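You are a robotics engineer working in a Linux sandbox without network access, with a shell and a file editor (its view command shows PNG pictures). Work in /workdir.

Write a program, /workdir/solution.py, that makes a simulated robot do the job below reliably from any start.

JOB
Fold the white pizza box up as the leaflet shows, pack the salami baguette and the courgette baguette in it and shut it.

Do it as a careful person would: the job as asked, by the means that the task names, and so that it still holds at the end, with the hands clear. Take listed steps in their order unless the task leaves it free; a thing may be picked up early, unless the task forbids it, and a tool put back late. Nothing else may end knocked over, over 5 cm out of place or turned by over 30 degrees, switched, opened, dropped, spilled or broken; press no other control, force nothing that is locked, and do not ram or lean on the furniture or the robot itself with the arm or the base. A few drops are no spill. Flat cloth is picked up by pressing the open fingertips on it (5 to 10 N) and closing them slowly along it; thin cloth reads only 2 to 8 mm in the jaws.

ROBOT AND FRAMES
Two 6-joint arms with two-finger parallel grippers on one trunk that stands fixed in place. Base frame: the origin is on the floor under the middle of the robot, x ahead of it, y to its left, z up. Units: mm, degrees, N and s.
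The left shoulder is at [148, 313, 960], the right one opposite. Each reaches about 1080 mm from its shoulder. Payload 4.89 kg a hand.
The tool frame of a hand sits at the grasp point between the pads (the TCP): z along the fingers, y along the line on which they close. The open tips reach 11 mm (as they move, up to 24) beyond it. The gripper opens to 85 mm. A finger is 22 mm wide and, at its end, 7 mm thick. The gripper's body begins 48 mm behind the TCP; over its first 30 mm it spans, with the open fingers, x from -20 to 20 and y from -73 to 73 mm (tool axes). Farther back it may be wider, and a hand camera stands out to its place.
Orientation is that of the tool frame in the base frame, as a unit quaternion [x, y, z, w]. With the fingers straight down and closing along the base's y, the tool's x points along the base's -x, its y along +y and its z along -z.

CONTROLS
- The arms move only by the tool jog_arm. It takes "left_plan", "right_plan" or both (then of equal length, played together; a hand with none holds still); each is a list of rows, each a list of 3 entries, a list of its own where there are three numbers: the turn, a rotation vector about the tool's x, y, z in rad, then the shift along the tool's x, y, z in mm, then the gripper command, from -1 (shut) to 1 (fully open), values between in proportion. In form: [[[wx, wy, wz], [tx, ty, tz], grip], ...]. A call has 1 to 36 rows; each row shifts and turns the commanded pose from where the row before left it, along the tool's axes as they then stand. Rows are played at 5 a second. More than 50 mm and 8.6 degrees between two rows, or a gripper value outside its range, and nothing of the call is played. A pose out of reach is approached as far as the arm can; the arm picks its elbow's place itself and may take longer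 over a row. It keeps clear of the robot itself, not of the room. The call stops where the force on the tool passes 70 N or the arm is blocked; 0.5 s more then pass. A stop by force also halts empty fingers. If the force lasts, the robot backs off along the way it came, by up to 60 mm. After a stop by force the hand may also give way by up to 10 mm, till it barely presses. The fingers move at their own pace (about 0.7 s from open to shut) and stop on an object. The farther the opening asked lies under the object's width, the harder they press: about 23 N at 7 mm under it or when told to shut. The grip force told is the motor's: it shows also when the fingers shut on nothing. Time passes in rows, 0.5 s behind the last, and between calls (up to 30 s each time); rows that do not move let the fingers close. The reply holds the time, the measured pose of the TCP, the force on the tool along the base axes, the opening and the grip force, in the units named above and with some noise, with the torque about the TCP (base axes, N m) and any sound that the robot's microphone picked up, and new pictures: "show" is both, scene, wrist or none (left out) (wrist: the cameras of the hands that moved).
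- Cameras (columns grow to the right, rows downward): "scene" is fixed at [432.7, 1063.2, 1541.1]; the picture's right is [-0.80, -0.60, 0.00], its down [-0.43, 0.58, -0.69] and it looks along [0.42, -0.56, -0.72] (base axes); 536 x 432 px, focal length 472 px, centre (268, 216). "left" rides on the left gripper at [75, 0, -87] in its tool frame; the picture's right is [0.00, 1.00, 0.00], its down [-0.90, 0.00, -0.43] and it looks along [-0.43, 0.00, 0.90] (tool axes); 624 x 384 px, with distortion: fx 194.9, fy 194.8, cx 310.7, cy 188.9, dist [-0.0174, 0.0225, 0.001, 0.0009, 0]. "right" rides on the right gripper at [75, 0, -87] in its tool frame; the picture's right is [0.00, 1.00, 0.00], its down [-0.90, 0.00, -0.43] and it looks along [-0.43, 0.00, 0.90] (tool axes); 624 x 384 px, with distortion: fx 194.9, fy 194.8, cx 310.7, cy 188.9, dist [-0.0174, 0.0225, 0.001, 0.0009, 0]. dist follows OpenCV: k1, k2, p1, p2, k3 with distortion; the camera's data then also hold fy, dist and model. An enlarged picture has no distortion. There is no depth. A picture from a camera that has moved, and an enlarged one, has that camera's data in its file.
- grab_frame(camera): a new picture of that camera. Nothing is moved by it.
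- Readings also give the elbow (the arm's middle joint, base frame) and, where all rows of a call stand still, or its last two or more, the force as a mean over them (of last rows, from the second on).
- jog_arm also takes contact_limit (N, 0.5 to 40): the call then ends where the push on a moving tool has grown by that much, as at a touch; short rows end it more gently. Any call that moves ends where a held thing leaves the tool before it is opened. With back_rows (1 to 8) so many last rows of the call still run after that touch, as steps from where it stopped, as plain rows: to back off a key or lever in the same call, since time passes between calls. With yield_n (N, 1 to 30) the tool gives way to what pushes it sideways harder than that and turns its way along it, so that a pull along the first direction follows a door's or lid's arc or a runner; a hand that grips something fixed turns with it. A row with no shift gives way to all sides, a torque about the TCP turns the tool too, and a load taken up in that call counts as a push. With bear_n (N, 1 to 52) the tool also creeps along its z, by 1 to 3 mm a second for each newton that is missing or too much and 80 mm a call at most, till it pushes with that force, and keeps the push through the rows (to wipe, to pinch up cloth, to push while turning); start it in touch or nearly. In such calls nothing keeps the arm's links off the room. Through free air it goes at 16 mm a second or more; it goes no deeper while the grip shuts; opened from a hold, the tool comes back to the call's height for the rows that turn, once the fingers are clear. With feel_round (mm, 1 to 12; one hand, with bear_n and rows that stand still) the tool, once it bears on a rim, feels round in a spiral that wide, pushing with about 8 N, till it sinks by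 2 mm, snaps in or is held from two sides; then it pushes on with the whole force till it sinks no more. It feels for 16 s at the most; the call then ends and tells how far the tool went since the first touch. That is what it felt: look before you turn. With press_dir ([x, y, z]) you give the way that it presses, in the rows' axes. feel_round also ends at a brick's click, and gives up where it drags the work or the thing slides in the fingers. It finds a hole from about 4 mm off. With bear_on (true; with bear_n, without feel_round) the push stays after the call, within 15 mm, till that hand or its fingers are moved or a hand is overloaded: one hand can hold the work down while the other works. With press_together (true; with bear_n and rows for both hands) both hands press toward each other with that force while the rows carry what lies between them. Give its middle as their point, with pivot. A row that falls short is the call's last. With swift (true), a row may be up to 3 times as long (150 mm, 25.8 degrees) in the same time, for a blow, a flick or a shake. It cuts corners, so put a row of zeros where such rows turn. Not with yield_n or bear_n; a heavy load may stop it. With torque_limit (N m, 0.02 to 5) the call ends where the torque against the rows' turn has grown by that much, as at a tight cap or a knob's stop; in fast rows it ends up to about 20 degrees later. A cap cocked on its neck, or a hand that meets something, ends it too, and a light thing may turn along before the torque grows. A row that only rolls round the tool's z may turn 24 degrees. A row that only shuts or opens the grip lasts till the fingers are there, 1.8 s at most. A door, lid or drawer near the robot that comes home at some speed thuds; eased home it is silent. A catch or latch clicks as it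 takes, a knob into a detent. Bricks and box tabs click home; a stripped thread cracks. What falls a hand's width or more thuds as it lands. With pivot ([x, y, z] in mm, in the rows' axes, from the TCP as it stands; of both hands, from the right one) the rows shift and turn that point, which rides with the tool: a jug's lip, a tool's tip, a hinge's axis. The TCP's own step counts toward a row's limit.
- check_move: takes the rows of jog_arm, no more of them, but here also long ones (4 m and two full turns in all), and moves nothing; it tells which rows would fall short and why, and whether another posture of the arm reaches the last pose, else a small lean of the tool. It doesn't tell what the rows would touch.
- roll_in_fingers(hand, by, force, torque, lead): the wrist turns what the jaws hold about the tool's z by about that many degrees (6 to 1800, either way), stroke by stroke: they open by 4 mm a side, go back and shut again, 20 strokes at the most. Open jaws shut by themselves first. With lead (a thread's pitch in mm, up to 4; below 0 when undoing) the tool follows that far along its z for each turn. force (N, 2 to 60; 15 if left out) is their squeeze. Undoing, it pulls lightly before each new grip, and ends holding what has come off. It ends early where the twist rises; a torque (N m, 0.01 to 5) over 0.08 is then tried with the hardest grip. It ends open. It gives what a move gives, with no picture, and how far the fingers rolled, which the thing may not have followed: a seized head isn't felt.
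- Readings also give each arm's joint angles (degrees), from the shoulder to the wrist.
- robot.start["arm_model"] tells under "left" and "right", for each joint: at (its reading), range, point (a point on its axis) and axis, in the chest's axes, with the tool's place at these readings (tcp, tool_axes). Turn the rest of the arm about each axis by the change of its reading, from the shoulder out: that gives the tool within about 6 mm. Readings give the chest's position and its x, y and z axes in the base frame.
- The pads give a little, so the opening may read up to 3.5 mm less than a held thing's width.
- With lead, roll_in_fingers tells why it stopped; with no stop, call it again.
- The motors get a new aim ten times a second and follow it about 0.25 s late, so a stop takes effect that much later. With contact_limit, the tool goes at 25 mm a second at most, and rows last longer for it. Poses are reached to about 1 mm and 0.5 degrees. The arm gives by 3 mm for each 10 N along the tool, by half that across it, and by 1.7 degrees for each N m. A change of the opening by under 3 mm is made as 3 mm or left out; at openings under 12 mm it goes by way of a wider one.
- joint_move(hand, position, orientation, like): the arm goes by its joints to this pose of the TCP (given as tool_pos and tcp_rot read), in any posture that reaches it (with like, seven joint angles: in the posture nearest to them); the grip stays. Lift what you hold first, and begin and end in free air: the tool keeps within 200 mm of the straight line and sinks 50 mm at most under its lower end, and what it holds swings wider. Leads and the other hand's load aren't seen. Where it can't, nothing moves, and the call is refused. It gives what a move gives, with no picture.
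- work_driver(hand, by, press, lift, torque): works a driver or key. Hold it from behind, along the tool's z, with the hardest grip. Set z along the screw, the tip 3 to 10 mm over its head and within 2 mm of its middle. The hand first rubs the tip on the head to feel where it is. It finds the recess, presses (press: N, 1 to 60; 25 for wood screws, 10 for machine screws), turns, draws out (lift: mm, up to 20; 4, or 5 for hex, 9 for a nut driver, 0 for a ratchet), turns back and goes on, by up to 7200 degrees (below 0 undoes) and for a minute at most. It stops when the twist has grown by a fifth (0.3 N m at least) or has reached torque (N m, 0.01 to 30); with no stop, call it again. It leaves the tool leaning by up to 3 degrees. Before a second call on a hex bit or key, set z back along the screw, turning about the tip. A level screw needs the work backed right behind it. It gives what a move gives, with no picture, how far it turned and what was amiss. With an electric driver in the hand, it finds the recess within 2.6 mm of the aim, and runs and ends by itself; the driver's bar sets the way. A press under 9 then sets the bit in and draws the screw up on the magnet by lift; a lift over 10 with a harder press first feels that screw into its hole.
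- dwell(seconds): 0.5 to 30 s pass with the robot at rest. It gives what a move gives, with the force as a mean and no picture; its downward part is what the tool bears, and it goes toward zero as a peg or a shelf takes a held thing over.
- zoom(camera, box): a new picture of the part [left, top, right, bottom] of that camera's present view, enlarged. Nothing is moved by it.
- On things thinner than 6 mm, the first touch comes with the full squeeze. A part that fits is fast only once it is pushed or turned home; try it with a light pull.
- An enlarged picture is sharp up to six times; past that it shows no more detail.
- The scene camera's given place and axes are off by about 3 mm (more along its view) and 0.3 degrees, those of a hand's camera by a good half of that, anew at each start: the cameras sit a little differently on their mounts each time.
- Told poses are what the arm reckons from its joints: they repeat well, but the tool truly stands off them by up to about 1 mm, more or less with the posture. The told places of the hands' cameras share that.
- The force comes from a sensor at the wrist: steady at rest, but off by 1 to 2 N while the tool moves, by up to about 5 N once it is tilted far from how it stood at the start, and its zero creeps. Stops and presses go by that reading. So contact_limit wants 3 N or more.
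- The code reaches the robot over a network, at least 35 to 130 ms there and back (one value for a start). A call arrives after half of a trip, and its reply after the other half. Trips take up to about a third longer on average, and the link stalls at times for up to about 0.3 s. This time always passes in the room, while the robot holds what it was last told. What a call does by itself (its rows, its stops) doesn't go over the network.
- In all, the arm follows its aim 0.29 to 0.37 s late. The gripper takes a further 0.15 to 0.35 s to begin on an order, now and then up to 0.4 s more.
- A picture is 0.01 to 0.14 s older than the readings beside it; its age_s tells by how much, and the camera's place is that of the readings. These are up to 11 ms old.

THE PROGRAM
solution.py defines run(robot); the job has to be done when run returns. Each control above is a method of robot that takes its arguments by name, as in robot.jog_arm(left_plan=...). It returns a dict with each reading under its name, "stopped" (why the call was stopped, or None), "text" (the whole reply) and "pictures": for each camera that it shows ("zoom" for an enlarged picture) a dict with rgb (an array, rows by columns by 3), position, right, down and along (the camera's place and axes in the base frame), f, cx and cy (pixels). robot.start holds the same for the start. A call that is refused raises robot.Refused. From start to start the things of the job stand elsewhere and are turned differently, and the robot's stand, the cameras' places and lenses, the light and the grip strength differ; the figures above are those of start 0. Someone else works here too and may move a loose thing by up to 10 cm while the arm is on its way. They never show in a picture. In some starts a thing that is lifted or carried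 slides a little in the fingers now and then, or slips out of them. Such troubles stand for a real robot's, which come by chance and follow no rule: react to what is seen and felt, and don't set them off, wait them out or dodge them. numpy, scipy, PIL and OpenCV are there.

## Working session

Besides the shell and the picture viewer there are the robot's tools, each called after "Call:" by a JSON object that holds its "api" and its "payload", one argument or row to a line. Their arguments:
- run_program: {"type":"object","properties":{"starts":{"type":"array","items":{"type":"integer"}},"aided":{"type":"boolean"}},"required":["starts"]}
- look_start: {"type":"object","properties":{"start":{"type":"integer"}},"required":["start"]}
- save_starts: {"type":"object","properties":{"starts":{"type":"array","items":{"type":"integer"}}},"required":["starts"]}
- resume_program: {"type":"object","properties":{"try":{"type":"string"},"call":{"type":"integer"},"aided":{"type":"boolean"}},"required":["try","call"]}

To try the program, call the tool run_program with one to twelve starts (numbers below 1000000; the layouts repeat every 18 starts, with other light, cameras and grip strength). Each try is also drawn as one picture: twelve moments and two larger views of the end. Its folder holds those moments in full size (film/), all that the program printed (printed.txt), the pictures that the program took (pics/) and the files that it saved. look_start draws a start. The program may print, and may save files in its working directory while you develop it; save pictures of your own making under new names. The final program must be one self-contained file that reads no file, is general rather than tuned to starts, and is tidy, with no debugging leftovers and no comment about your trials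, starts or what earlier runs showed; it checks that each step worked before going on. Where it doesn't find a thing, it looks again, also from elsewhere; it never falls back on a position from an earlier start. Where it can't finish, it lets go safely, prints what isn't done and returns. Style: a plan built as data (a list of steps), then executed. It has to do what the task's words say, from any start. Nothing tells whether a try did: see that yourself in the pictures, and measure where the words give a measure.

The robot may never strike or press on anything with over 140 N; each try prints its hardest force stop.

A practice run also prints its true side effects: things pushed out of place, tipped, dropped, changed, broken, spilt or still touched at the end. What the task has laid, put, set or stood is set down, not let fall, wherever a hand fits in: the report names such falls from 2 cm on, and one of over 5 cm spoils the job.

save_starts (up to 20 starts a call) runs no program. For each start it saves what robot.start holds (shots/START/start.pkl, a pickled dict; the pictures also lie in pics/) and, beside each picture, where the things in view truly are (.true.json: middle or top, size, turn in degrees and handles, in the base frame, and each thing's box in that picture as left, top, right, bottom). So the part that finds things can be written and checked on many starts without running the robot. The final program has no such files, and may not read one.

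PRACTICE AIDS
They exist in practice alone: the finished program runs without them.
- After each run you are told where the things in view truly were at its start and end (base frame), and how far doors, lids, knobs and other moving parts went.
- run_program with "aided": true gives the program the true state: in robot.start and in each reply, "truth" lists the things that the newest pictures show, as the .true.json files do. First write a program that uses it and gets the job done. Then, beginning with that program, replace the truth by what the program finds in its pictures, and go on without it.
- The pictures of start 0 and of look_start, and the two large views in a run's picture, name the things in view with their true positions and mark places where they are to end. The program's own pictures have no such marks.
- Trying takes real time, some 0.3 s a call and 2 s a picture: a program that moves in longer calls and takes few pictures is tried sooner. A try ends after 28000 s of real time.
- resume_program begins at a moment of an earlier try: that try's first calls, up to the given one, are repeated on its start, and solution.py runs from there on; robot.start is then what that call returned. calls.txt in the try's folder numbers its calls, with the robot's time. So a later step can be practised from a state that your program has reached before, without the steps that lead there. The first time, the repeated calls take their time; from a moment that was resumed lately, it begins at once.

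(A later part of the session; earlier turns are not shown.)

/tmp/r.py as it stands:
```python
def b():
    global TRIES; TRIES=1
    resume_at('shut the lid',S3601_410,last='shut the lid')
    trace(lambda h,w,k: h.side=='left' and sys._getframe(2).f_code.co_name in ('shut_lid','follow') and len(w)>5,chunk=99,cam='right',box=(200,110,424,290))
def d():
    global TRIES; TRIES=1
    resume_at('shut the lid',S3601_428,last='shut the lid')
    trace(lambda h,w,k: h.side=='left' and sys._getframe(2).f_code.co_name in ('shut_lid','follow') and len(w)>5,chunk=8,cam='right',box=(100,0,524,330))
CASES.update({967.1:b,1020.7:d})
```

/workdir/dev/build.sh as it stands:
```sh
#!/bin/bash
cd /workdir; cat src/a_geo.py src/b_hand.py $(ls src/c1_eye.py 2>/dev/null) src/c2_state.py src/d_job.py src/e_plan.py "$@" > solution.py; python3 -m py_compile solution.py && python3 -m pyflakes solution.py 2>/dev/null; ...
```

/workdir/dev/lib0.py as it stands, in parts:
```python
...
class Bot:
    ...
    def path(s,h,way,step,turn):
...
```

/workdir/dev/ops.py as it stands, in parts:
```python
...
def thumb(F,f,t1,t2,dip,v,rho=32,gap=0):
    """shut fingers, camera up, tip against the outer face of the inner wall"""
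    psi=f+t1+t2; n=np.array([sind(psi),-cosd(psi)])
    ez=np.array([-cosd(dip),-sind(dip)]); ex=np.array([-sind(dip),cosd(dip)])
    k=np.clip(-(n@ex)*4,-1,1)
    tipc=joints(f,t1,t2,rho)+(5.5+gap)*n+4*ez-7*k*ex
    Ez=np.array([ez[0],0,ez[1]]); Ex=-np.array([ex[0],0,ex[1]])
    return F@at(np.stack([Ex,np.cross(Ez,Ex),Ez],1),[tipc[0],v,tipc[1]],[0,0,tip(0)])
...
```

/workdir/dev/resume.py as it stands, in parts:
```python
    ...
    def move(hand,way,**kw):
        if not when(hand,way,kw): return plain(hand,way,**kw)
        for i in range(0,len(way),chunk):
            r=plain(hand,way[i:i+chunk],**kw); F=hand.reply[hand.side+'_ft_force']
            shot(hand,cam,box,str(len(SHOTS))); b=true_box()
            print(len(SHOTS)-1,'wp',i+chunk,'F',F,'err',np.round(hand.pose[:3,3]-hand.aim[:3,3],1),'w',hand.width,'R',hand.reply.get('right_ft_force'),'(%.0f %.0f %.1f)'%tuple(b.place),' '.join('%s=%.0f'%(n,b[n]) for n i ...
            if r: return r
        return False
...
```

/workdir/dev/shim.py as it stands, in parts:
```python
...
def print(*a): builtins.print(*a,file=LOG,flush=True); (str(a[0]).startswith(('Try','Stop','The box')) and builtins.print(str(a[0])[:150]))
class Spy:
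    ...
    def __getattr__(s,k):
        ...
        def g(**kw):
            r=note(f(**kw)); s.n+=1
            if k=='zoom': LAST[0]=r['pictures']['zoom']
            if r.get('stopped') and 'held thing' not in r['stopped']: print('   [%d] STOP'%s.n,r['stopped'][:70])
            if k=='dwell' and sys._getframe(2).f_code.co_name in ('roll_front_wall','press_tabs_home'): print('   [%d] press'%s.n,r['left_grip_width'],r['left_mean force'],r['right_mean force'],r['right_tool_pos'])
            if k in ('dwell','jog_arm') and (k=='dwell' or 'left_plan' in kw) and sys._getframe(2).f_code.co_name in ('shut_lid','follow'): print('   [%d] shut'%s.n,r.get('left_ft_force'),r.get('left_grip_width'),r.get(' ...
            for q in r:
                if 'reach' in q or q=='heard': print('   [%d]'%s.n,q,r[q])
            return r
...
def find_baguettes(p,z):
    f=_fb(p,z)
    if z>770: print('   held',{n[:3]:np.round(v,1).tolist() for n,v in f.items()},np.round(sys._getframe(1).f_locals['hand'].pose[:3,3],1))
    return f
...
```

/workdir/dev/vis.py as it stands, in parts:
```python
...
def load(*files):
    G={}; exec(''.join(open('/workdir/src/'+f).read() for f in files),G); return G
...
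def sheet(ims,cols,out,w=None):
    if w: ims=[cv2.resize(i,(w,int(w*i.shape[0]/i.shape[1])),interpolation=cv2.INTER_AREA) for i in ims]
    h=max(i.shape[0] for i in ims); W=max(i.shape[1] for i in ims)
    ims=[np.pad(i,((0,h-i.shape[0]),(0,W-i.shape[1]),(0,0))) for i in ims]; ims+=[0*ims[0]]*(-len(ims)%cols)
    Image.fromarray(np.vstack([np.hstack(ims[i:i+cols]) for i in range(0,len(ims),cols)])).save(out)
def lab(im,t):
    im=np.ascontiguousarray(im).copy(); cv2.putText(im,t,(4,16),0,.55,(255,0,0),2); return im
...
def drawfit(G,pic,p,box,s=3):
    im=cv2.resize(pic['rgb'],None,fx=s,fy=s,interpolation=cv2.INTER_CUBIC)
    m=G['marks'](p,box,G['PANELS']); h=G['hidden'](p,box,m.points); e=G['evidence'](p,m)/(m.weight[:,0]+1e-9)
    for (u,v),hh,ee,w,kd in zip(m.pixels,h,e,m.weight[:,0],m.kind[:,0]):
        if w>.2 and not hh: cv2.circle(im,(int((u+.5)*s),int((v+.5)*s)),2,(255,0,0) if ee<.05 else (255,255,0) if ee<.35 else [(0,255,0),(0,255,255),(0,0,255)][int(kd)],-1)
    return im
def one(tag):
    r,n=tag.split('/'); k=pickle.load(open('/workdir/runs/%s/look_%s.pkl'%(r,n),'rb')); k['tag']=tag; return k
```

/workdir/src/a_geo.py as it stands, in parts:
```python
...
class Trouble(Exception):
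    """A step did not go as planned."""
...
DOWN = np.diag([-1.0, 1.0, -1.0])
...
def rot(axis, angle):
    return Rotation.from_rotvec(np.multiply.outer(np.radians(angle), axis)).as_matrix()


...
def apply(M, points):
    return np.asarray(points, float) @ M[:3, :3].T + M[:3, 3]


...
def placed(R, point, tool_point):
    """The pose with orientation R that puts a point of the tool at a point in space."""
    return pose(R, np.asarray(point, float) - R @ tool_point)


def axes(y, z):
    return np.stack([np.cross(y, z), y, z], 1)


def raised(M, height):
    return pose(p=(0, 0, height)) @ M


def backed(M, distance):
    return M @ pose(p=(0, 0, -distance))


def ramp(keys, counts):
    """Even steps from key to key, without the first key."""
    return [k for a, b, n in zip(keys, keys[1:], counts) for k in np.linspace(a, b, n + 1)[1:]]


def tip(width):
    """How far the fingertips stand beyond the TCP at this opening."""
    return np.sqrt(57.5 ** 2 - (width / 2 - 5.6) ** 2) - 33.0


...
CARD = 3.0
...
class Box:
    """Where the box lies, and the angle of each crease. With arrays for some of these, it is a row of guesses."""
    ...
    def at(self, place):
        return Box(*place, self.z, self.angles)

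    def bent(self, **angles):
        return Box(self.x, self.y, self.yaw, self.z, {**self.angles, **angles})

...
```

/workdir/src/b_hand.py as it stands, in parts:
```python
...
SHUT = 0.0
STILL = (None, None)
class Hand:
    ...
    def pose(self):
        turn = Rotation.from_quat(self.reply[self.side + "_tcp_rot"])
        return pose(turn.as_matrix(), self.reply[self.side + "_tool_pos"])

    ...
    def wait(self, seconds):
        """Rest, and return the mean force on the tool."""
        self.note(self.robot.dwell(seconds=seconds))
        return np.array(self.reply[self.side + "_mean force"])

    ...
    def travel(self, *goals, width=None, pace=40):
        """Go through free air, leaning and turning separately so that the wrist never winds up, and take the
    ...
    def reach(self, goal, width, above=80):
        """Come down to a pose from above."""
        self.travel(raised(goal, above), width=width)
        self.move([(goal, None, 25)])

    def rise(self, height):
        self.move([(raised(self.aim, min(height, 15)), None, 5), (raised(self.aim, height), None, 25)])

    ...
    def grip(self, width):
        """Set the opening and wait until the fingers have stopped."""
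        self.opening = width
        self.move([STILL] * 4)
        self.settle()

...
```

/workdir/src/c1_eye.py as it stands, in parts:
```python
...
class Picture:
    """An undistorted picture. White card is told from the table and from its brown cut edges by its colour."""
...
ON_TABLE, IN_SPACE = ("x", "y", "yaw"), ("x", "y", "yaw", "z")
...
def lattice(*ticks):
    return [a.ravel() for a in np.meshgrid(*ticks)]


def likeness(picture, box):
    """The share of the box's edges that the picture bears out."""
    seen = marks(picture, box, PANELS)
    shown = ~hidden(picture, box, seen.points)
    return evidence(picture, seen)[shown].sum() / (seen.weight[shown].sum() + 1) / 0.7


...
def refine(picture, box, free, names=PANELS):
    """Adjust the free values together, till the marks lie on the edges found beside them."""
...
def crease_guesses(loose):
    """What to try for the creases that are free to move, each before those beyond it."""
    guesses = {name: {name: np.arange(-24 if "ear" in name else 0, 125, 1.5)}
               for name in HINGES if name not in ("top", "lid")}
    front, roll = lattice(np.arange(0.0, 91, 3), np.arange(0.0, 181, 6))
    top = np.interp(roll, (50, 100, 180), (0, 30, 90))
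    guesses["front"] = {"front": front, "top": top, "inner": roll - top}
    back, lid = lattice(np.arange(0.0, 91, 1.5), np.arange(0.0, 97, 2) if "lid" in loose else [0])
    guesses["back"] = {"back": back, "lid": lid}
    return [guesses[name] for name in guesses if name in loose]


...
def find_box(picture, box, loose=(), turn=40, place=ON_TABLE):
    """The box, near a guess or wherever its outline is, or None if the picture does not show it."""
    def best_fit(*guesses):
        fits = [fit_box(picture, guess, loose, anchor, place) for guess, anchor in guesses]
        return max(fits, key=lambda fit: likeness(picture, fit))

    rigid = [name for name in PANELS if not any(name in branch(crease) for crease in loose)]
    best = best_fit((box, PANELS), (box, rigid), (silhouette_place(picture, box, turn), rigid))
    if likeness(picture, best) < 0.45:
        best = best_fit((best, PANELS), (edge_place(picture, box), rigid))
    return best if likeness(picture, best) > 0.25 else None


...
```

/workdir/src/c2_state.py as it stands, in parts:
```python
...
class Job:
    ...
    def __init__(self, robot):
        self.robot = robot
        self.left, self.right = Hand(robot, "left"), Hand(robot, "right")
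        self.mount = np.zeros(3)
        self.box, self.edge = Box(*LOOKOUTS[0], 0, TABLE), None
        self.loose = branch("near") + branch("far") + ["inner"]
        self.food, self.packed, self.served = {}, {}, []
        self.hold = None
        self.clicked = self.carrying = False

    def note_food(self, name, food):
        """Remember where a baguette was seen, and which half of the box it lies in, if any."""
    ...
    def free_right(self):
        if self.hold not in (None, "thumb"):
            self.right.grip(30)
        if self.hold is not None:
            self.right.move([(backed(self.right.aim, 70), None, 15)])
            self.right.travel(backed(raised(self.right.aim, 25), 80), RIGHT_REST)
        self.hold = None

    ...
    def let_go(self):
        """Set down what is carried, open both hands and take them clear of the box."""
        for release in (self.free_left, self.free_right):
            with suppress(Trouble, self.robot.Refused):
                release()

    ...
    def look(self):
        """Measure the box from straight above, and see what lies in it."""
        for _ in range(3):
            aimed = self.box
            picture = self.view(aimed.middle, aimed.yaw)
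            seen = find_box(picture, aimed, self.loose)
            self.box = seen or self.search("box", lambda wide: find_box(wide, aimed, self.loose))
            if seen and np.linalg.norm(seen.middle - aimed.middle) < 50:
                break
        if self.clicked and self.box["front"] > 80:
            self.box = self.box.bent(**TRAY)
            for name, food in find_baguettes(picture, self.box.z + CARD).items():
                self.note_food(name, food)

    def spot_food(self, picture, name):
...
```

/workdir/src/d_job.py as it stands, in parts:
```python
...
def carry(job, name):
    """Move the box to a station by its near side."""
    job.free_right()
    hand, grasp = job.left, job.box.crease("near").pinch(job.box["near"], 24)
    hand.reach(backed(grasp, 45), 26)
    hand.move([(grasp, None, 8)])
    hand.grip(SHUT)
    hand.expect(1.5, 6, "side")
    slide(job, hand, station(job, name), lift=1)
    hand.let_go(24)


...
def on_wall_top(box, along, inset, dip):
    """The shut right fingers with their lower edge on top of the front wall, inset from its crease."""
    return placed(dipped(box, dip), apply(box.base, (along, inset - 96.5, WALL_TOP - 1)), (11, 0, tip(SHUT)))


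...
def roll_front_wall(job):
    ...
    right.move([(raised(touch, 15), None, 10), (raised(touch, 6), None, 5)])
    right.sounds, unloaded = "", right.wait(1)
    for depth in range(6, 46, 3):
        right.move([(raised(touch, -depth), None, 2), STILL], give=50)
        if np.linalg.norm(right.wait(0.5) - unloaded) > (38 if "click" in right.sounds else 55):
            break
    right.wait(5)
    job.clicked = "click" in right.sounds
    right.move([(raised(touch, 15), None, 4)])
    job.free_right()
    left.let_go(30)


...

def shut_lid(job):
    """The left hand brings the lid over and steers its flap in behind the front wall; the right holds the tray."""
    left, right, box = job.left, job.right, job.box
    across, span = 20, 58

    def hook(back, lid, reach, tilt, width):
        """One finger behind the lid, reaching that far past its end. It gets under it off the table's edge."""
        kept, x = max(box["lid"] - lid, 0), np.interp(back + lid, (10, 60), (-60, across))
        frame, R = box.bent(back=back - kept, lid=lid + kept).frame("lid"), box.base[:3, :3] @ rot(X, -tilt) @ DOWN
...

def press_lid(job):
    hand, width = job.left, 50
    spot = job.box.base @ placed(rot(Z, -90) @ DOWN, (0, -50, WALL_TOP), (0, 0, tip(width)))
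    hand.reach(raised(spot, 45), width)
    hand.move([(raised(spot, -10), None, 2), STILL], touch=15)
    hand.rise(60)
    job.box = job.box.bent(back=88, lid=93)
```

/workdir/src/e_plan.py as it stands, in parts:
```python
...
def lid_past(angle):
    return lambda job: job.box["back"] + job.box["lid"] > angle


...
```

Call:
{"api": "resume_program", "payload": {
  "try": "054_start3601",
  "call": 428,
  "aided": true
}}

```text
start 3601: the program ran to its end; ended at 1112 s after 39 calls; force stops 0; side effects: none; picture: runs/061_start3601/film.png
truly, at the start (base frame, mm): white pizza box middle [748.0, 511.0, 741.0], turned -21.0 degrees; salami baguette middle [810.0, 183.0, 763.0], turned -133.0 degrees; white pizza box inside top [749.0, 512.0, 743.0], turned -21.0 degrees; courgette baguette middle [871.0, 114.0, 763.0], turned -141.0 degrees; red plug middle [756.0, -58.0, 747.0], turned -81.0 degrees; yellow plug middle [758.0, -198.0, 747.0], turned -81.0 degrees; white pizza box left front ear middle [597.0, 437.0, 741.0], turned to -0.0 degrees (shut 90.0, open 0.0); serving board middle [840.0, 149.0, 746.0], turned -138.0 degrees; white pizza box left side middle [640.0, 551.0, 741.0], turned to 0.0 degrees (shut 90.0, open 0.0); white pizza box front wall middle [706.0, 398.0, 741.0], turned to -0.0 degrees (shut 90.0, open 0.0); white pizza box wall top middle [696.0, 372.0, 741.0], turned to -0.0 degrees (shut 90.0, open 0.0); white pizza box inner wall middle [686.0, 347.0, 741.0], turned to 0.0 degrees (shut 90.0, open 0.0); white pizza box left back ear middle [683.0, 664.0, 741.0], turned to 0.0 degrees (shut 90.0, open 0.0)
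truly, at the end (base frame, mm): white pizza box middle [717.0, 405.0, 741.0], turned 7.0 degrees; salami baguette middle [756.0, 422.0, 754.0], turned -82.0 degrees; white pizza box inside top [716.0, 406.0, 743.0], turned 7.0 degrees; courgette baguette middle [677.0, 408.0, 754.0], turned -84.0 degrees; white pizza box lid flap middle [706.0, 489.0, 961.0], turned to 79.5 degrees (shut 90.0, open 0.0); white pizza box right lid wing middle [790.0, 511.0, 870.0], turned to 94.8 degrees (shut 90.0, open 0.0); white pizza box lid middle [703.0, 519.0, 869.0], turned to 46.9 degrees (shut 90.0, open 0.0); white pizza box left lid wing middle [620.0, 490.0, 870.0], turned to 95.0 degrees (shut 90.0, open 0.0); white pizza box wall top middle [728.0, 312.0, 789.0], turned to 92.6 degrees (shut 90.0, open 0.0); white pizza box right side middle [808.0, 416.0, 766.0], turned to 89.8 degrees (shut 90.0, open 0.0); white pizza box right back ear middle [770.0, 505.0, 766.0], turned to 90.3 degrees (shut 90.0, open 0.0); white pizza box inner wall middle [727.0, 316.0, 766.0], turned to 86.6 degrees (shut 90.0, open 0.0); white pizza box back wall middle [703.0, 516.0, 760.0], turned to 50.4 degrees (shut 90.0, open 0.0); white pizza box front wall middle [728.0, 309.0, 766.0], turned to 89.4 degrees (shut 90.0, open 0.0); white pizza box left back ear middle [641.0, 489.0, 766.0], turned to 90.8 degrees (shut 90.0, open 0.0); white pizza box left side middle [626.0, 394.0, 766.0], turned to 89.9 degrees (shut 90.0, open 0.0)
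truly, parts that move: white pizza box left front ear turns from 90 (shut) to 0 (open) degrees: -0 at the start, -0 to -0 on the way, -0 at the end; white pizza box left side turns from 90 (shut) to 0 (open) degrees: 0 at the start, 0 to 89.9 on the way, 89.9 at the end; white pizza box front wall turns from 90 (shut) to 0 (open) degrees: -0 at the start, -0 to 89.8 on the way, 89.4 at the end; white pizza box wall top turns from 90 (shut) to 0 (open) degrees: -0 at the start, -0 to 92.7 on the way, 92.6 at the end; white pizza box inner wall turns from 90 (shut) to 0 (open) degrees: 0 at the start, 0 to 86.6 on the way, 86.6 at the end; white pizza box left back ear turns from 90 (shut) to 0 (open) degrees: 0 at the start, 0 to 100.1 on the way, 90.8 at the end; white pizza box right back ear turns from 90 (shut) to 0 (open) degrees: 90 at the start, 88.2 to 101 on the way, 90.3 at the end; white pizza box right lid wing turns from 90 (shut) to 0 (open) degrees: 96.8 at the start, 94.8 to 96.8 on the way, 94.8 at the end
Trying to shut the lid and tuck its flap in: the lid jams.
The box is folded, packed and shut.
```

```bash
cd /workdir; cat runs/061_start3601/log.txt | cut -c1-190
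```

```text
[3] t=1023 (704.1 466.3 14.2) L0.49 err -0.9 1.3 0.3 back=49 lid=45 top=90/93 s c
   [8] shut [0.0, -0.5, -0.8] 70.4 [4.4, 1.2, -2.2] [645.4, 342.5, 824.7] 
   [10] shut [-0.2, -0.2, -0.8] 70.4 [3.2, 1.6, 14.0] [647.1, 343.9, 811.1] 
0 wp 8 F [-0.1, 0.4, -0.4] err [ 0.3 -0.6  0.9] w 70.4 R [2.9, 1.6, 13.8] (705 465 13.9) back=48 lid=46 flap=68 near wing=96 far wing=96
1 wp 16 F [0.0, 0.4, -0.1] err [ 0.3 -0.9  1.5] w 70.4 R [3.1, 1.7, 14.0] (705 465 13.9) back=50 lid=46 flap=68 near wing=96 far wing=96
2 wp 24 F [0.2, 0.2, 0.0] err [ 0.7 -0.9  0.8] w 70.4 R [3.3, 1.7, 13.8] (705 465 13.9) back=51 lid=46 flap=68 near wing=96 far wing=96
3 wp 32 F [0.3, 0.1, -0.7] err [ 0.3 -1.1  1.1] w 70.4 R [3.3, 2.0, 13.8] (705 465 14.5) back=52 lid=46 flap=68 near wing=96 far wing=96
4 wp 8 F [-0.4, -0.4, 0.3] err [ 0.5 -1.3  1.2] w 85.3 R [3.4, 1.9, 14.0] (705 465 14.5) back=59 lid=52 flap=68 near wing=96 far wing=96
5 wp 16 F [-2.4, 0.1, 1.1] err [ 0.3 -0.8  1.5] w 85.3 R [3.2, 1.5, 14.1] (705 465 13.9) back=66 lid=59 flap=68 near wing=96 far wing=96
6 wp 24 F [-1.3, 2.1, 11.3] err [1.5 0.6 6.3] w 85.5 R [5.4, 1.0, -2.1] (718 404 6.3) back=68 lid=59 flap=114 near wing=96 far wing=96
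7 wp 32 F [-1.7, -0.9, 13.3] err [ 1.2 -0.5  7.7] w 76.9 R [4.5, 1.2, -3.0] (717 406 6.3) back=69 lid=58 flap=125 near wing=96 far wing=95
   [27] STOP stopped in row 7 (left hand): the force on the tool changed by as much
8 wp 8 F [-0.4, -0.5, 7.3] err [0. 0. 0.] w 69.2 R [5.2, 1.0, -2.3] (717 405 6.5) back=70 lid=58 flap=145 near wing=95 far wing=95
Trying to shut the lid and tuck its flap in: the lid jams.
[39] t=1112 (715.0 405.5 7.1) L0.26 err -2.0 0.5 0.2 back=85/50 lid=88/47 top=90/93 s c
The box is folded, packed and shut.
```

View /workdir/runs/061_start3601/shots.png

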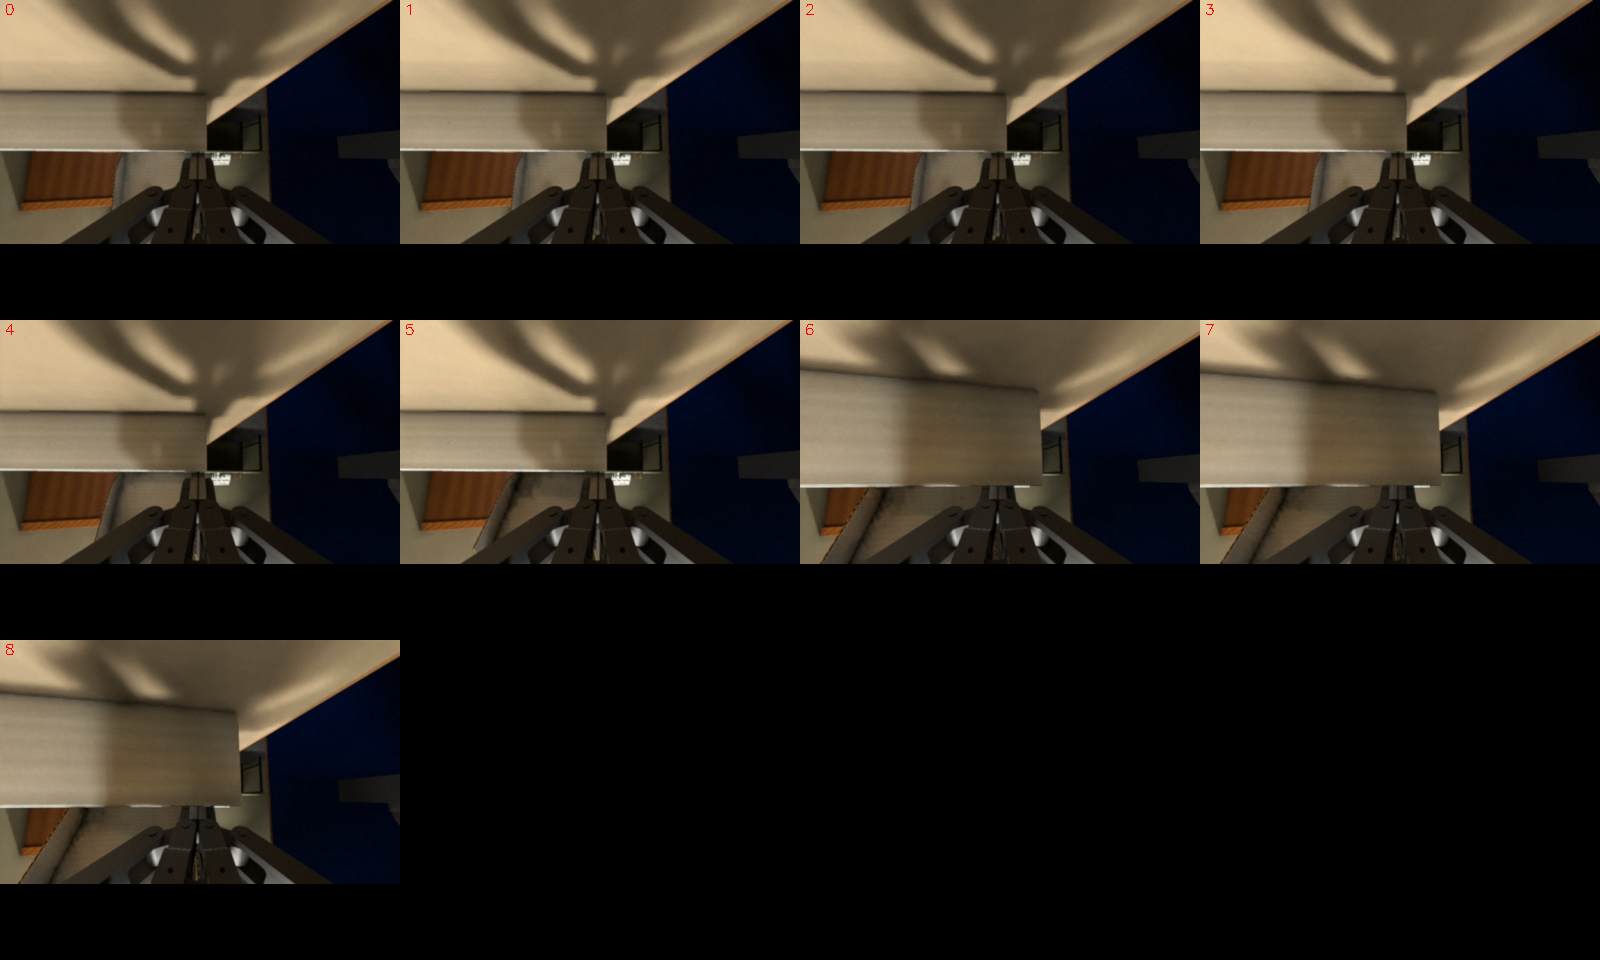

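```bash
cd /workdir; cat > /tmp/t1.py <<'E'
import sys; sys.path.insert(0,'dev')
from vis import *
G=load('a_geo.py','c1_eye.py'); globals().update({k:v for k,v in G.items() if not k.startswith('__')})
ims=[]
for tag,pl,fl in (('061_start3601/039',(717,405,7),79.5),('054_start3601/457',(717,398,11.3),79.5)):
    k=one(tag); p=Picture(k['pic'],k['mount']); b=Box(*k['prior']); print(np.round(b.place),b['back'],b['lid'],b['flap'])
    t=refine(p,b.at(pl).bent(back=50,lid=47,flap=fl),ON_TABLE+('back','lid','flap'))
    print(np.round(t.place,1),round(t['back']),round(t['lid']),round(t['flap']),round(likeness(p,t),2))
    for pr in (b.bent(back=48,lid=45),b.bent(back=88,lid=93,flap=87)):
        f=find_box(p,pr,['back','lid','flap'])
        print('  ',f and (np.round(f.place,1),round(f['back']),round(f['lid']),round(f['flap']),round(likeness(p,f),2)))
    ims.append(drawfit(G,k['pic'],p,t,2))
sheet(ims,2,'/tmp/m.png',800)
E
python3 /tmp/t1.py; ls runs/061_start3601/*.pkl
```

```text
[715. 406.   7.] 40.844774726616656 58.45988698143495 67.01787575587339
[715.2 405.6   6.9] 50 48 75 0.52
   (array([716.9, 391. ,   7.1]), 41, 53, 80, np.float64(0.25))
   (array([715.2, 405.6,   7. ]), 53, 43, 83, np.float64(0.47))
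[704. 467.  14.] 48 45 67.01787575587339
[717.1 398.2  11.3] 55 42 74 0.36
   (array([717.1, 398.2,  11.3]), 55, 42, 74, np.float64(0.36))
   (array([717.1, 398.2,  11.3]), 55, 42, 74, np.float64(0.36))
runs/061_start3601/look_003.pkl
runs/061_start3601/look_036.pkl
runs/061_start3601/look_039.pkl
```

View /tmp/m.png

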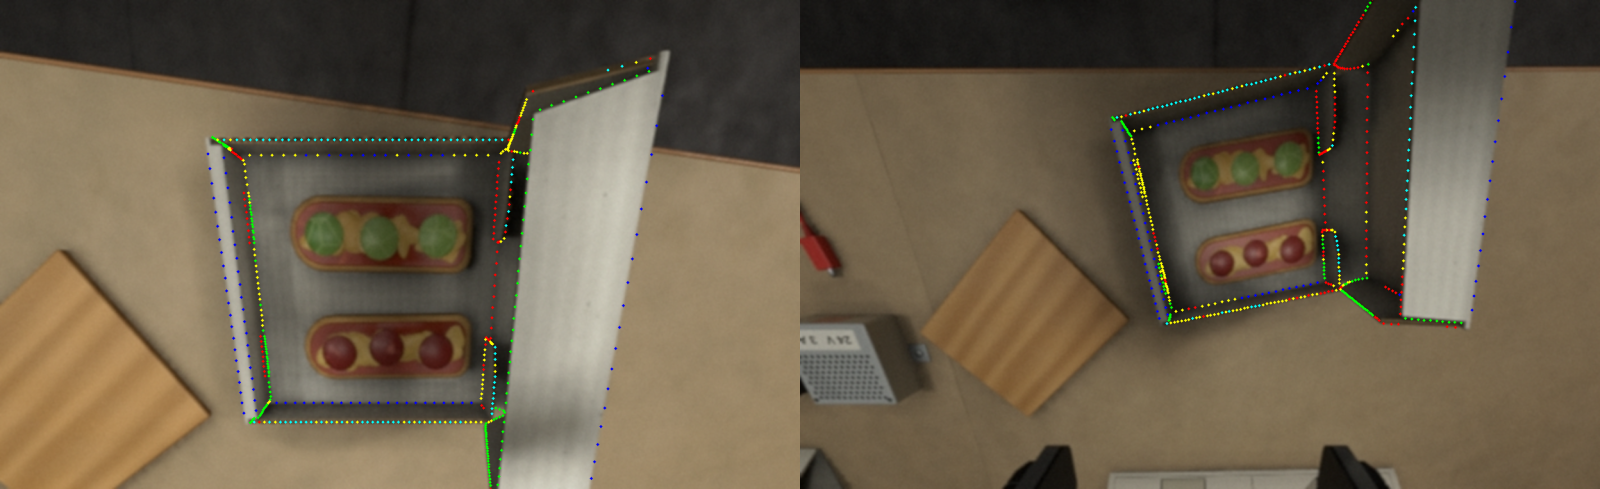

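```bash
cd /workdir; python3 - <<'E'
s=open('src/c1_eye.py').read()
old=s[s.index("    back, lid = lattice(np.arange(0.0, 91, 1.5)"):s.index("    return [guesses[name] for name in guesses if name in loose]")]
new='''    if "lid" in loose:
        both, flap = lattice(np.r_[70:120:0.3, 120:185:1.0], np.arange(63.0, 92, 4))
        back = np.interp(both, (70, 95, 160, 184), (46, 49.5, 85, 88))
        guesses["back"] = {"back": back, "lid": both - back, "flap": flap}
'''
s=s.replace(old,new)
s=s.replace("best if likeness(picture, best) > 0.25","best if likeness(picture, best) > 0.3")
s=s.replace('''np.arange(-24 if "ear" in name else 0, 125, 1.5)}''','''np.arange(-24 if "ear" in name else 0, 91 if name == "back" else 125, 1.5)}''')
open('src/c1_eye.py','w').write(s)

s=open('src/c2_state.py').read()
s=s.replace('''            for name, food in find_baguettes(picture, self.box.z + CARD).items():
                self.note_food(name, food)
''','''            showing = find_baguettes(picture, self.box.z + CARD)
            self.covered = not showing
            for name, food in showing.items():
                self.note_food(name, food)
''').replace("self.clicked = self.carrying = False","self.clicked = self.carrying = self.covered = False")
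open('src/c2_state.py','w').write(s)
s=open('src/e_plan.py').read()
s=s.replace('''return lambda job: job.box["back"] + job.box["lid"] > angle''','''return lambda job: job.covered and job.box["back"] + job.box["lid"] > angle''')
open('src/e_plan.py','w').write(s)

s=open('src/d_job.py').read()
old=s[s.index("def shut_lid(job):"):s.index("def press_lid(job):")]
new='''def thumb(job):
    """The right hand presses on the near corner of the front wall, clear of the lid's way."""
    job.free_right()
    hand, touch = job.right, on_wall_top(job.box, -86, 5.5, 32)
    hand.travel(raised(backed(touch, 60), 80), raised(touch, 15), width=SHUT)
    job.hold, unloaded = "thumb", hand.wait(0.5)
    hand.move([(raised(touch, 5), None, 5), (raised(touch, -10), None, 3), STILL])
    if (hand.wait(0.5) - unloaded)[2] < 5:
        raise Trouble("the right hand missed the front wall")


def shut_lid(job):
    """The left hand brings the lid over and steers its flap in behind the front wall; the right holds the tray.
    The back wall has to stand before the wings come down, so a lid that has sprung up again is pushed low down."""
    hand, box = job.left, job.box
    across, span, flap = 20, 58, max(box["flap"], 66) - 6

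    def hook(back, lid, reach, tilt, width):
        """One finger behind the lid, reaching that far past its end. It gets under it off the table's edge."""
        x = np.interp(back + lid, (10, 60), (-60, across))
        frame, R = box.bent(back=back, lid=lid).frame("lid"), box.base[:3, :3] @ rot(X, -tilt) @ DOWN
        if back + lid < 90 and reach < span:
            return placed(R, apply(frame, (x, 329.5, 0)), (0, width / 2, tip(width) - reach)), width
        return placed(R, apply(frame, (x, 329.5 - reach, 0)), (0, width / 2, tip(width))), width

    def fork(lid, flap):
        """One fingertip on the lid and the other on the flap."""
        shape = box.bent(back=88, lid=lid, flap=flap)
        upper, lower = apply(shape.frame("lid"), (across, 328 - span, 0)), apply(shape.frame("flap"), (across, 350, 0))
        width = np.linalg.norm(upper - lower)
        way = (upper - lower) / width
        return placed(axes(way, np.cross(way, box.base[:3, 0])), (upper + lower) / 2, (0, 0, tip(width))), width

    def tilt_of(M):
        return np.degrees(np.arcsin(-box.base[:3, 1] @ M[:3, 2]))

    def follow(way):
        if hand.move(way + [STILL], touch=14):
            raise Trouble("the lid jams")

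    if box["lid"] < 20:
        keys = [(a - min(a / 7, 10), min(a / 7, 10), 16, np.clip(90 - a, 0, 45), 70)
                for a in np.linspace(box["back"] + box["lid"] - 2, 98, 28)]
        keys += ramp([keys[-1], (88, 22, 30, 35, 85), (88, 35, span, 42, 85), (88, 60, span, 25, 85)], (8, 8, 8))
        tuck = [(62, flap), (64, 78), (72, 118), (83, 118)]
    else:
        keys = [(box["back"] - 10, box["lid"], 135, 55, SHUT)]
        keys += ramp([keys[0], (84, 58, 135, 35, SHUT), (88, 66, span, 25, SHUT), (88, 69, span, 20, 85)], (12, 12, 8))
        tuck = [(70, flap), (71, 85), (75, 118), (83, 118)]
    behind, width = hook(*keys[0])
    gripping, guiding = fork(*tuck[0]), fork(*tuck[-1])
    keys += ramp([keys[-1], (88, tuck[0][0], span, tilt_of(gripping[0]), 85)], [4])
    hand.travel(box.base @ pose(DOWN, (0, 280, 290)), width=width)
    thumb(job)
    hand.reach(backed(behind, 40), width, above=50)
    job.box, job.loose = box.bent(back=49, lid=45), ["back", "lid", "flap"]
    hand.move([(behind, None, 10)] + [hook(*k) for k in keys] + [gripping, STILL, STILL], turn=4)
    follow([fork(*k) for k in ramp(tuck, (5, 14, 10))])
    keys = [(83, span, tilt_of(guiding[0]), guiding[1]), (83, span, 5, 85), (92, span, 3, 85)]
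    hand.move([hook(88, *k) for k in ramp(keys[:2], [6])] + [STILL] * 2)
    job.free_right()
    follow([hook(88, *k) for k in ramp(keys[1:], [6])])
    hand.move([(raised(hand.aim, -5), None, 2), STILL, STILL, (raised(hand.aim, 10), None, 3)])
    hand.rise(60)
    job.box = box.bent(back=88, lid=93, flap=87)


'''
s=s.replace(old,new)
s=s.replace('''    right.move([(raised(touch, 15), None, 4)])
    job.free_right()
    left.let_go(30)''','''    job.free_right()
    left.let_go(30)''')
open('src/d_job.py','w').write(s)
s=open('src/c2_state.py').read()
s=s.replace('''        if self.hold not in (None, "thumb"):
            self.right.grip(30)
''','''        if self.hold == "thumb":
            self.right.move([(raised(self.right.aim, self.right.pose[2, 3] - self.right.aim[2, 3] + 14), None, 4)])
        elif self.hold is not None:
            self.right.grip(30)
''')
open('src/c2_state.py','w').write(s)
E
python3 /tmp/t1.py
sed -i "s/chunk=8,cam='right',box=(100,0,524,330)/chunk=6,cam='right',box=(100,60,524,384)/" /tmp/r.py; sed -i "s/in ('shut_lid','follow'): print/in ('shut_lid','follow','thumb'): print/" dev/shim.py
dev/build.sh dev/shim.py dev/resume.py /tmp/s.py /tmp/r.py
```

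```text
[715. 406.   7.] 40.844774726616656 58.45988698143495 67.01787575587339
[715.2 405.6   6.9] 50 48 75 0.52
   (array([715.2, 405.6,   6.9]), 50, 48, 75, np.float64(0.52))
   (array([715.2, 405.6,   6.9]), 50, 48, 75, np.float64(0.52))
[704. 467.  14.] 48 45 67.01787575587339
[717.1 398.2  11.3] 55 42 74 0.36
   (array([717.1, 398.2,  11.3]), 55, 42, 74, np.float64(0.36))
   (array([717.1, 398.2,  11.3]), 55, 42, 74, np.float64(0.36))
```

Call:
{"api": "resume_program", "payload": {
  "try": "054_start3601",
  "call": 428,
  "aided": true
}}

```text
start 3601: the program ran to its end; ended at 1102 s after 51 calls; force stops 0; side effects: none; picture: runs/062_start3601/film.png
truly, at the start (base frame, mm): white pizza box middle [748.0, 511.0, 741.0], turned -21.0 degrees; salami baguette middle [810.0, 183.0, 763.0], turned -133.0 degrees; white pizza box inside top [749.0, 512.0, 743.0], turned -21.0 degrees; courgette baguette middle [871.0, 114.0, 763.0], turned -141.0 degrees; red plug middle [756.0, -58.0, 747.0], turned -81.0 degrees; yellow plug middle [758.0, -198.0, 747.0], turned -81.0 degrees; white pizza box left front ear middle [597.0, 437.0, 741.0], turned to -0.0 degrees (shut 90.0, open 0.0); serving board middle [840.0, 149.0, 746.0], turned -138.0 degrees; white pizza box left side middle [640.0, 551.0, 741.0], turned to 0.0 degrees (shut 90.0, open 0.0); white pizza box front wall middle [706.0, 398.0, 741.0], turned to -0.0 degrees (shut 90.0, open 0.0); white pizza box wall top middle [696.0, 372.0, 741.0], turned to -0.0 degrees (shut 90.0, open 0.0); white pizza box inner wall middle [686.0, 347.0, 741.0], turned to 0.0 degrees (shut 90.0, open 0.0); white pizza box left back ear middle [683.0, 664.0, 741.0], turned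 to 0.0 degrees (shut 90.0, open 0.0)
truly, at the end (base frame, mm): white pizza box middle [696.0, 465.0, 741.0], turned 17.0 degrees; salami baguette middle [730.0, 481.0, 754.0], turned -71.0 degrees; white pizza box inside top [695.0, 466.0, 743.0], turned 17.0 degrees; courgette baguette middle [655.0, 453.0, 754.0], turned -74.0 degrees; white pizza box lid middle [694.0, 472.0, 786.0], turned to 94.5 degrees (shut 90.0, open 0.0); white pizza box wall top middle [723.0, 375.0, 789.0], turned to 92.6 degrees (shut 90.0, open 0.0); white pizza box right lid wing middle [776.0, 494.0, 767.0], turned to 96.0 degrees (shut 90.0, open 0.0); white pizza box right side middle [783.0, 492.0, 766.0], turned to 89.7 degrees (shut 90.0, open 0.0); white pizza box right back ear middle [730.0, 573.0, 766.0], turned to 89.4 degrees (shut 90.0, open 0.0); white pizza box inner wall middle [722.0, 379.0, 766.0], turned to 86.6 degrees (shut 90.0, open 0.0); white pizza box lid flap middle [721.0, 383.0, 763.0], turned to 85.2 degrees (shut 90.0, open 0.0); white pizza box front wall middle [724.0, 372.0, 766.0], turned to 89.4 degrees (shut 90.0, open 0.0); white pizza box back wall middle [667.0, 558.0, 766.0], turned to 87.5 degrees (shut 90.0, open 0.0); white pizza box left lid wing middle [613.0, 444.0, 767.0], turned to 96.2 degrees (shut 90.0, open 0.0); white pizza box left side middle [608.0, 438.0, 766.0], turned to 89.9 degrees (shut 90.0, open 0.0); white pizza box left back ear middle [606.0, 535.0, 765.0], turned to 89.4 degrees (shut 90.0, open 0.0)
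truly, parts that move: white pizza box left front ear turns from 90 (shut) to 0 (open) degrees: -0 at the start, -0 to -0 on the way, -0 at the end; white pizza box left side turns from 90 (shut) to 0 (open) degrees: 0 at the start, 0 to 89.9 on the way, 89.9 at the end; white pizza box front wall turns from 90 (shut) to 0 (open) degrees: -0 at the start, -0 to 89.4 on the way, 89.4 at the end; white pizza box wall top turns from 90 (shut) to 0 (open) degrees: -0 at the start, -0 to 92.7 on the way, 92.6 at the end; white pizza box inner wall turns from 90 (shut) to 0 (open) degrees: 0 at the start, 0 to 86.6 on the way, 86.6 at the end; white pizza box left back ear turns from 90 (shut) to 0 (open) degrees: 0 at the start, 0 to 89.4 on the way, 89.4 at the end; white pizza box lid flap turns from 90 (shut) to 0 (open) degrees: 68.3 at the start, 68.1 to 102.8 on the way, 85.2 at the end; white pizza box right lid wing turns from 90 (shut) to 0 (open) degrees: 96.3 at the start, 96 to 96.3 on the way, 96 at the end
The box is folded, packed and shut.
```

```bash
cd /workdir; cat runs/062_start3601/log.txt | cut -c1-190
```

```text
[3] t=1023 (703.9 466.2 14.2) L0.50 err -1.1 1.2 0.3 back=49 lid=45 top=90/93 s c
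   [6] shut [0.4, -0.6, -0.3] 0.0 [4.3, 1.2, -2.8] [645.8, 341.8, 825.5] 
   [8] shut [0.7, -0.7, -0.6] 0.0 [3.1, 1.5, 12.3] [646.5, 343.6, 811.0] 
0 wp 6 F [-1.4, -0.3, -0.5] err [-0.  -0.3 -0.2] w 0.0 R [3.1, 2.4, 12.1] (705 465 13.9) back=56 lid=47 flap=68 near wing=96 far wing=96
1 wp 12 F [-1.8, -0.4, 0.2] err [ 0.1 -0.5  0.5] w 0.0 R [3.2, 2.1, 11.9] (705 465 13.9) back=75 lid=58 flap=68 near wing=96 far wing=96
2 wp 18 F [-0.4, -0.4, 0.3] err [-0.2 -0.4  0.9] w 0.0 R [3.3, 2.5, 11.9] (705 465 13.9) back=83 lid=62 flap=68 near wing=96 far wing=96
3 wp 24 F [-1.0, -0.1, -0.6] err [ 0.5 -0.5  0.4] w 0.0 R [2.9, 2.2, 12.0] (705 465 13.9) back=85 lid=67 flap=68 near wing=96 far wing=96
4 wp 30 F [-0.9, -0.3, -0.7] err [ 0.2 -1.3 -0. ] w 42.0 R [3.5, 1.8, 12.3] (705 465 13.9) back=86 lid=70 flap=68 near wing=96 far wing=96
5 wp 36 F [-0.1, -0.2, 0.7] err [ 0.5 -1.  -0. ] w 85.3 R [3.1, 2.4, 12.0] (705 465 13.9) back=86 lid=71 flap=68 near wing=96 far wing=96
6 wp 42 F [-0.3, -0.2, -0.3] err [-0.1 -1.   0.3] w 73.2 R [3.4, 2.2, 12.2] (705 465 13.9) back=87 lid=71 flap=68 near wing=96 far wing=96
7 wp 6 F [-0.1, -1.4, 0.5] err [ 0.3 -0.9  0.3] w 66.4 R [3.8, 1.7, 12.1] (705 465 13.9) back=85 lid=74 flap=75 near wing=96 far wing=96
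8 wp 12 F [0.3, -2.6, 1.1] err [ 0.3 -1.2  0.4] w 60.1 R [3.8, 1.9, 11.9] (705 465 14.5) back=85 lid=75 flap=91 near wing=96 far wing=96
9 wp 18 F [0.7, -3.3, 2.0] err [ 0.3 -0.7  0.2] w 55.2 R [4.4, 3.8, 0.3] (704 468 14.5) back=86 lid=77 flap=102 near wing=96 far wing=96
10 wp 24 F [1.4, -1.6, 0.4] err [-0.1  0.4 -1. ] w 54.0 R [4.0, 2.2, 1.0] (698 471 18.1) back=86 lid=81 flap=92 near wing=96 far wing=96
11 wp 30 F [1.5, -0.9, 1.1] err [-0.2  0.1 -0.4] w 54.0 R [4.3, 2.1, 1.1] (697 471 18.5) back=87 lid=85 flap=91 near wing=96 far wing=96
12 wp 6 F [-0.6, 0.0, 0.5] err [ 0.5  0.4 -0.6] w 85.3 R [3.5, 1.6, 0.7] (698 471 18.1) back=87 lid=85 flap=91 near wing=96 far wing=96
13 wp 12 F [-0.5, -0.2, 0.4] err [ 0.6  0.5 -0.6] w 85.3 R [3.8, 1.5, 0.8] (698 471 18.1) back=87 lid=85 flap=91 near wing=96 far wing=96
14 wp 6 F [0.0, 0.2, 1.2] err [ 0.1  0.4 -1.7] w 85.3 R [0.5, 0.9, -1.1] (696 465 16.8) back=87 lid=93 flap=87 near wing=96 far wing=96
15 wp 12 F [0.2, 0.0, 0.3] err [ 0.2  0.3 -1.7] w 85.3 R [0.7, 1.1, -1.0] (696 465 16.8) back=87 lid=93 flap=87 near wing=96 far wing=96
[51] t=1102 (694.1 465.7 17.3) L0.66 err -1.9 0.7 0.5 back=87 lid=94 flap=53/85 top=90/93 s c
The box is folded, packed and shut.
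```

```bash
cd /workdir; ls runs/062_start3601/pics | grep png | tr '\n' ' '; python3 - <<'E'
import sys,glob; sys.path.insert(0,'dev')
from vis import *
fs=sorted(glob.glob('runs/062_start3601/pics/*.png')); print(len(fs))
ims=[np.array(Image.open(f).convert('RGB')) for f in fs]; print([i.shape for i in ims][:4])
ims=[lab(cv2.resize(i[int(i.shape[0]*.33):int(i.shape[0]*.58),int(i.shape[1]*.38):int(i.shape[1]*.60)],None,fx=3,fy=3,interpolation=cv2.INTER_CUBIC)[::-1,::-1],f[-14:-4]) for i,f in zip(ims,fs) if abs(i.shape[0]/i.shape[1]-324/424)<.02]
sheet([ims[i] for i in (0,6,7,8,9,10)],3,'/tmp/m.png',500)
E
```

```text
484_zoom.png 487_zoom.png 496_zoom.png 498_zoom.png 500_zoom.png 502_zoom.png 504_zoom.png 506_zoom.png 508_zoom.png 510_zoom.png 512_zoom.png 515_zoom.png 517_zoom.png 520_zoom.png 522_zoom.png 524_zoom.png 529_zoom.png 531_zoom.png 536_zoom.png 19
[(382, 624, 3), (382, 624, 3), (382, 624, 3), (382, 624, 3)]Traceback (most recent call last):
  File "<stdin>", line 6, in <module>
IndexError: list index out of range
```

View /tmp/m.png

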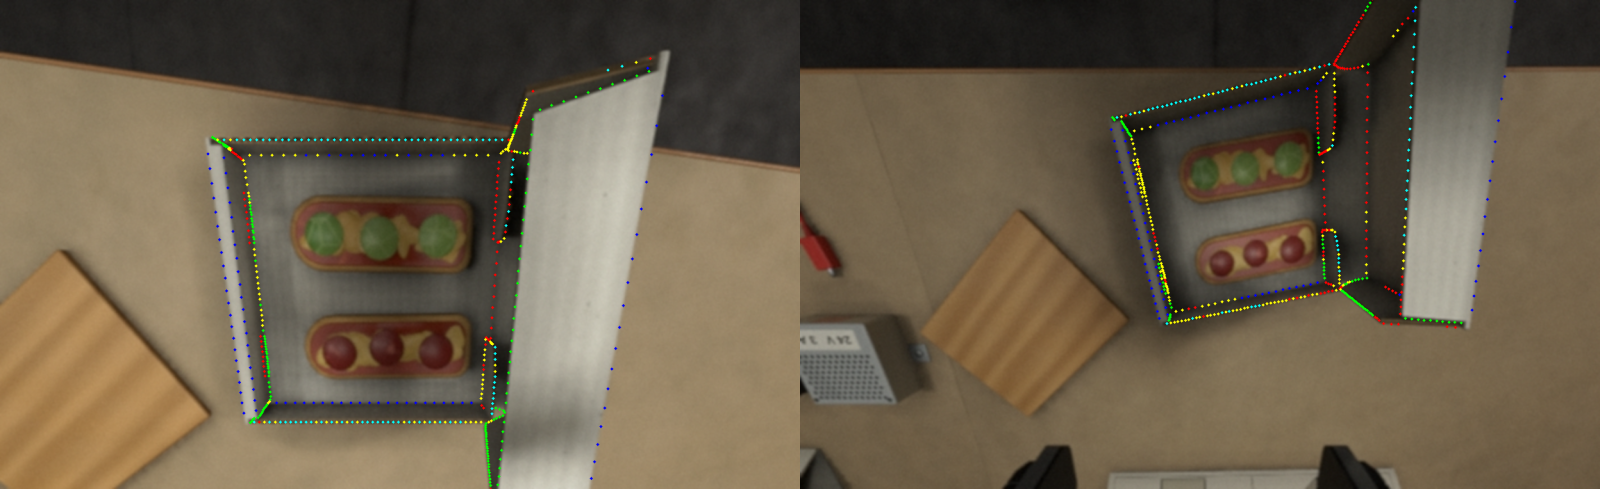

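```bash
cd /workdir; python3 - <<'E'
import sys,glob; sys.path.insert(0,'dev')
from vis import *
fs=['runs/062_start3601/pics/%d_zoom.png'%n for n in (496,510,512,515,517,520)]
ims=[np.array(Image.open(f).convert('RGB')) for f in fs]; print([i.shape for i in ims])
ims=[lab(cv2.resize(i[int(i.shape[0]*.35):int(i.shape[0]*.68),int(i.shape[1]*.38):int(i.shape[1]*.60)],None,fx=4,fy=4,interpolation=cv2.INTER_CUBIC)[::-1,::-1],f[-12:-4]) for i,f in zip(ims,fs)]
sheet(ims,3,'/tmp/m.png',450)
E
```

```text
[(382, 624, 3), (382, 624, 3), (382, 624, 3), (382, 624, 3), (382, 624, 3), (382, 624, 3)]
```

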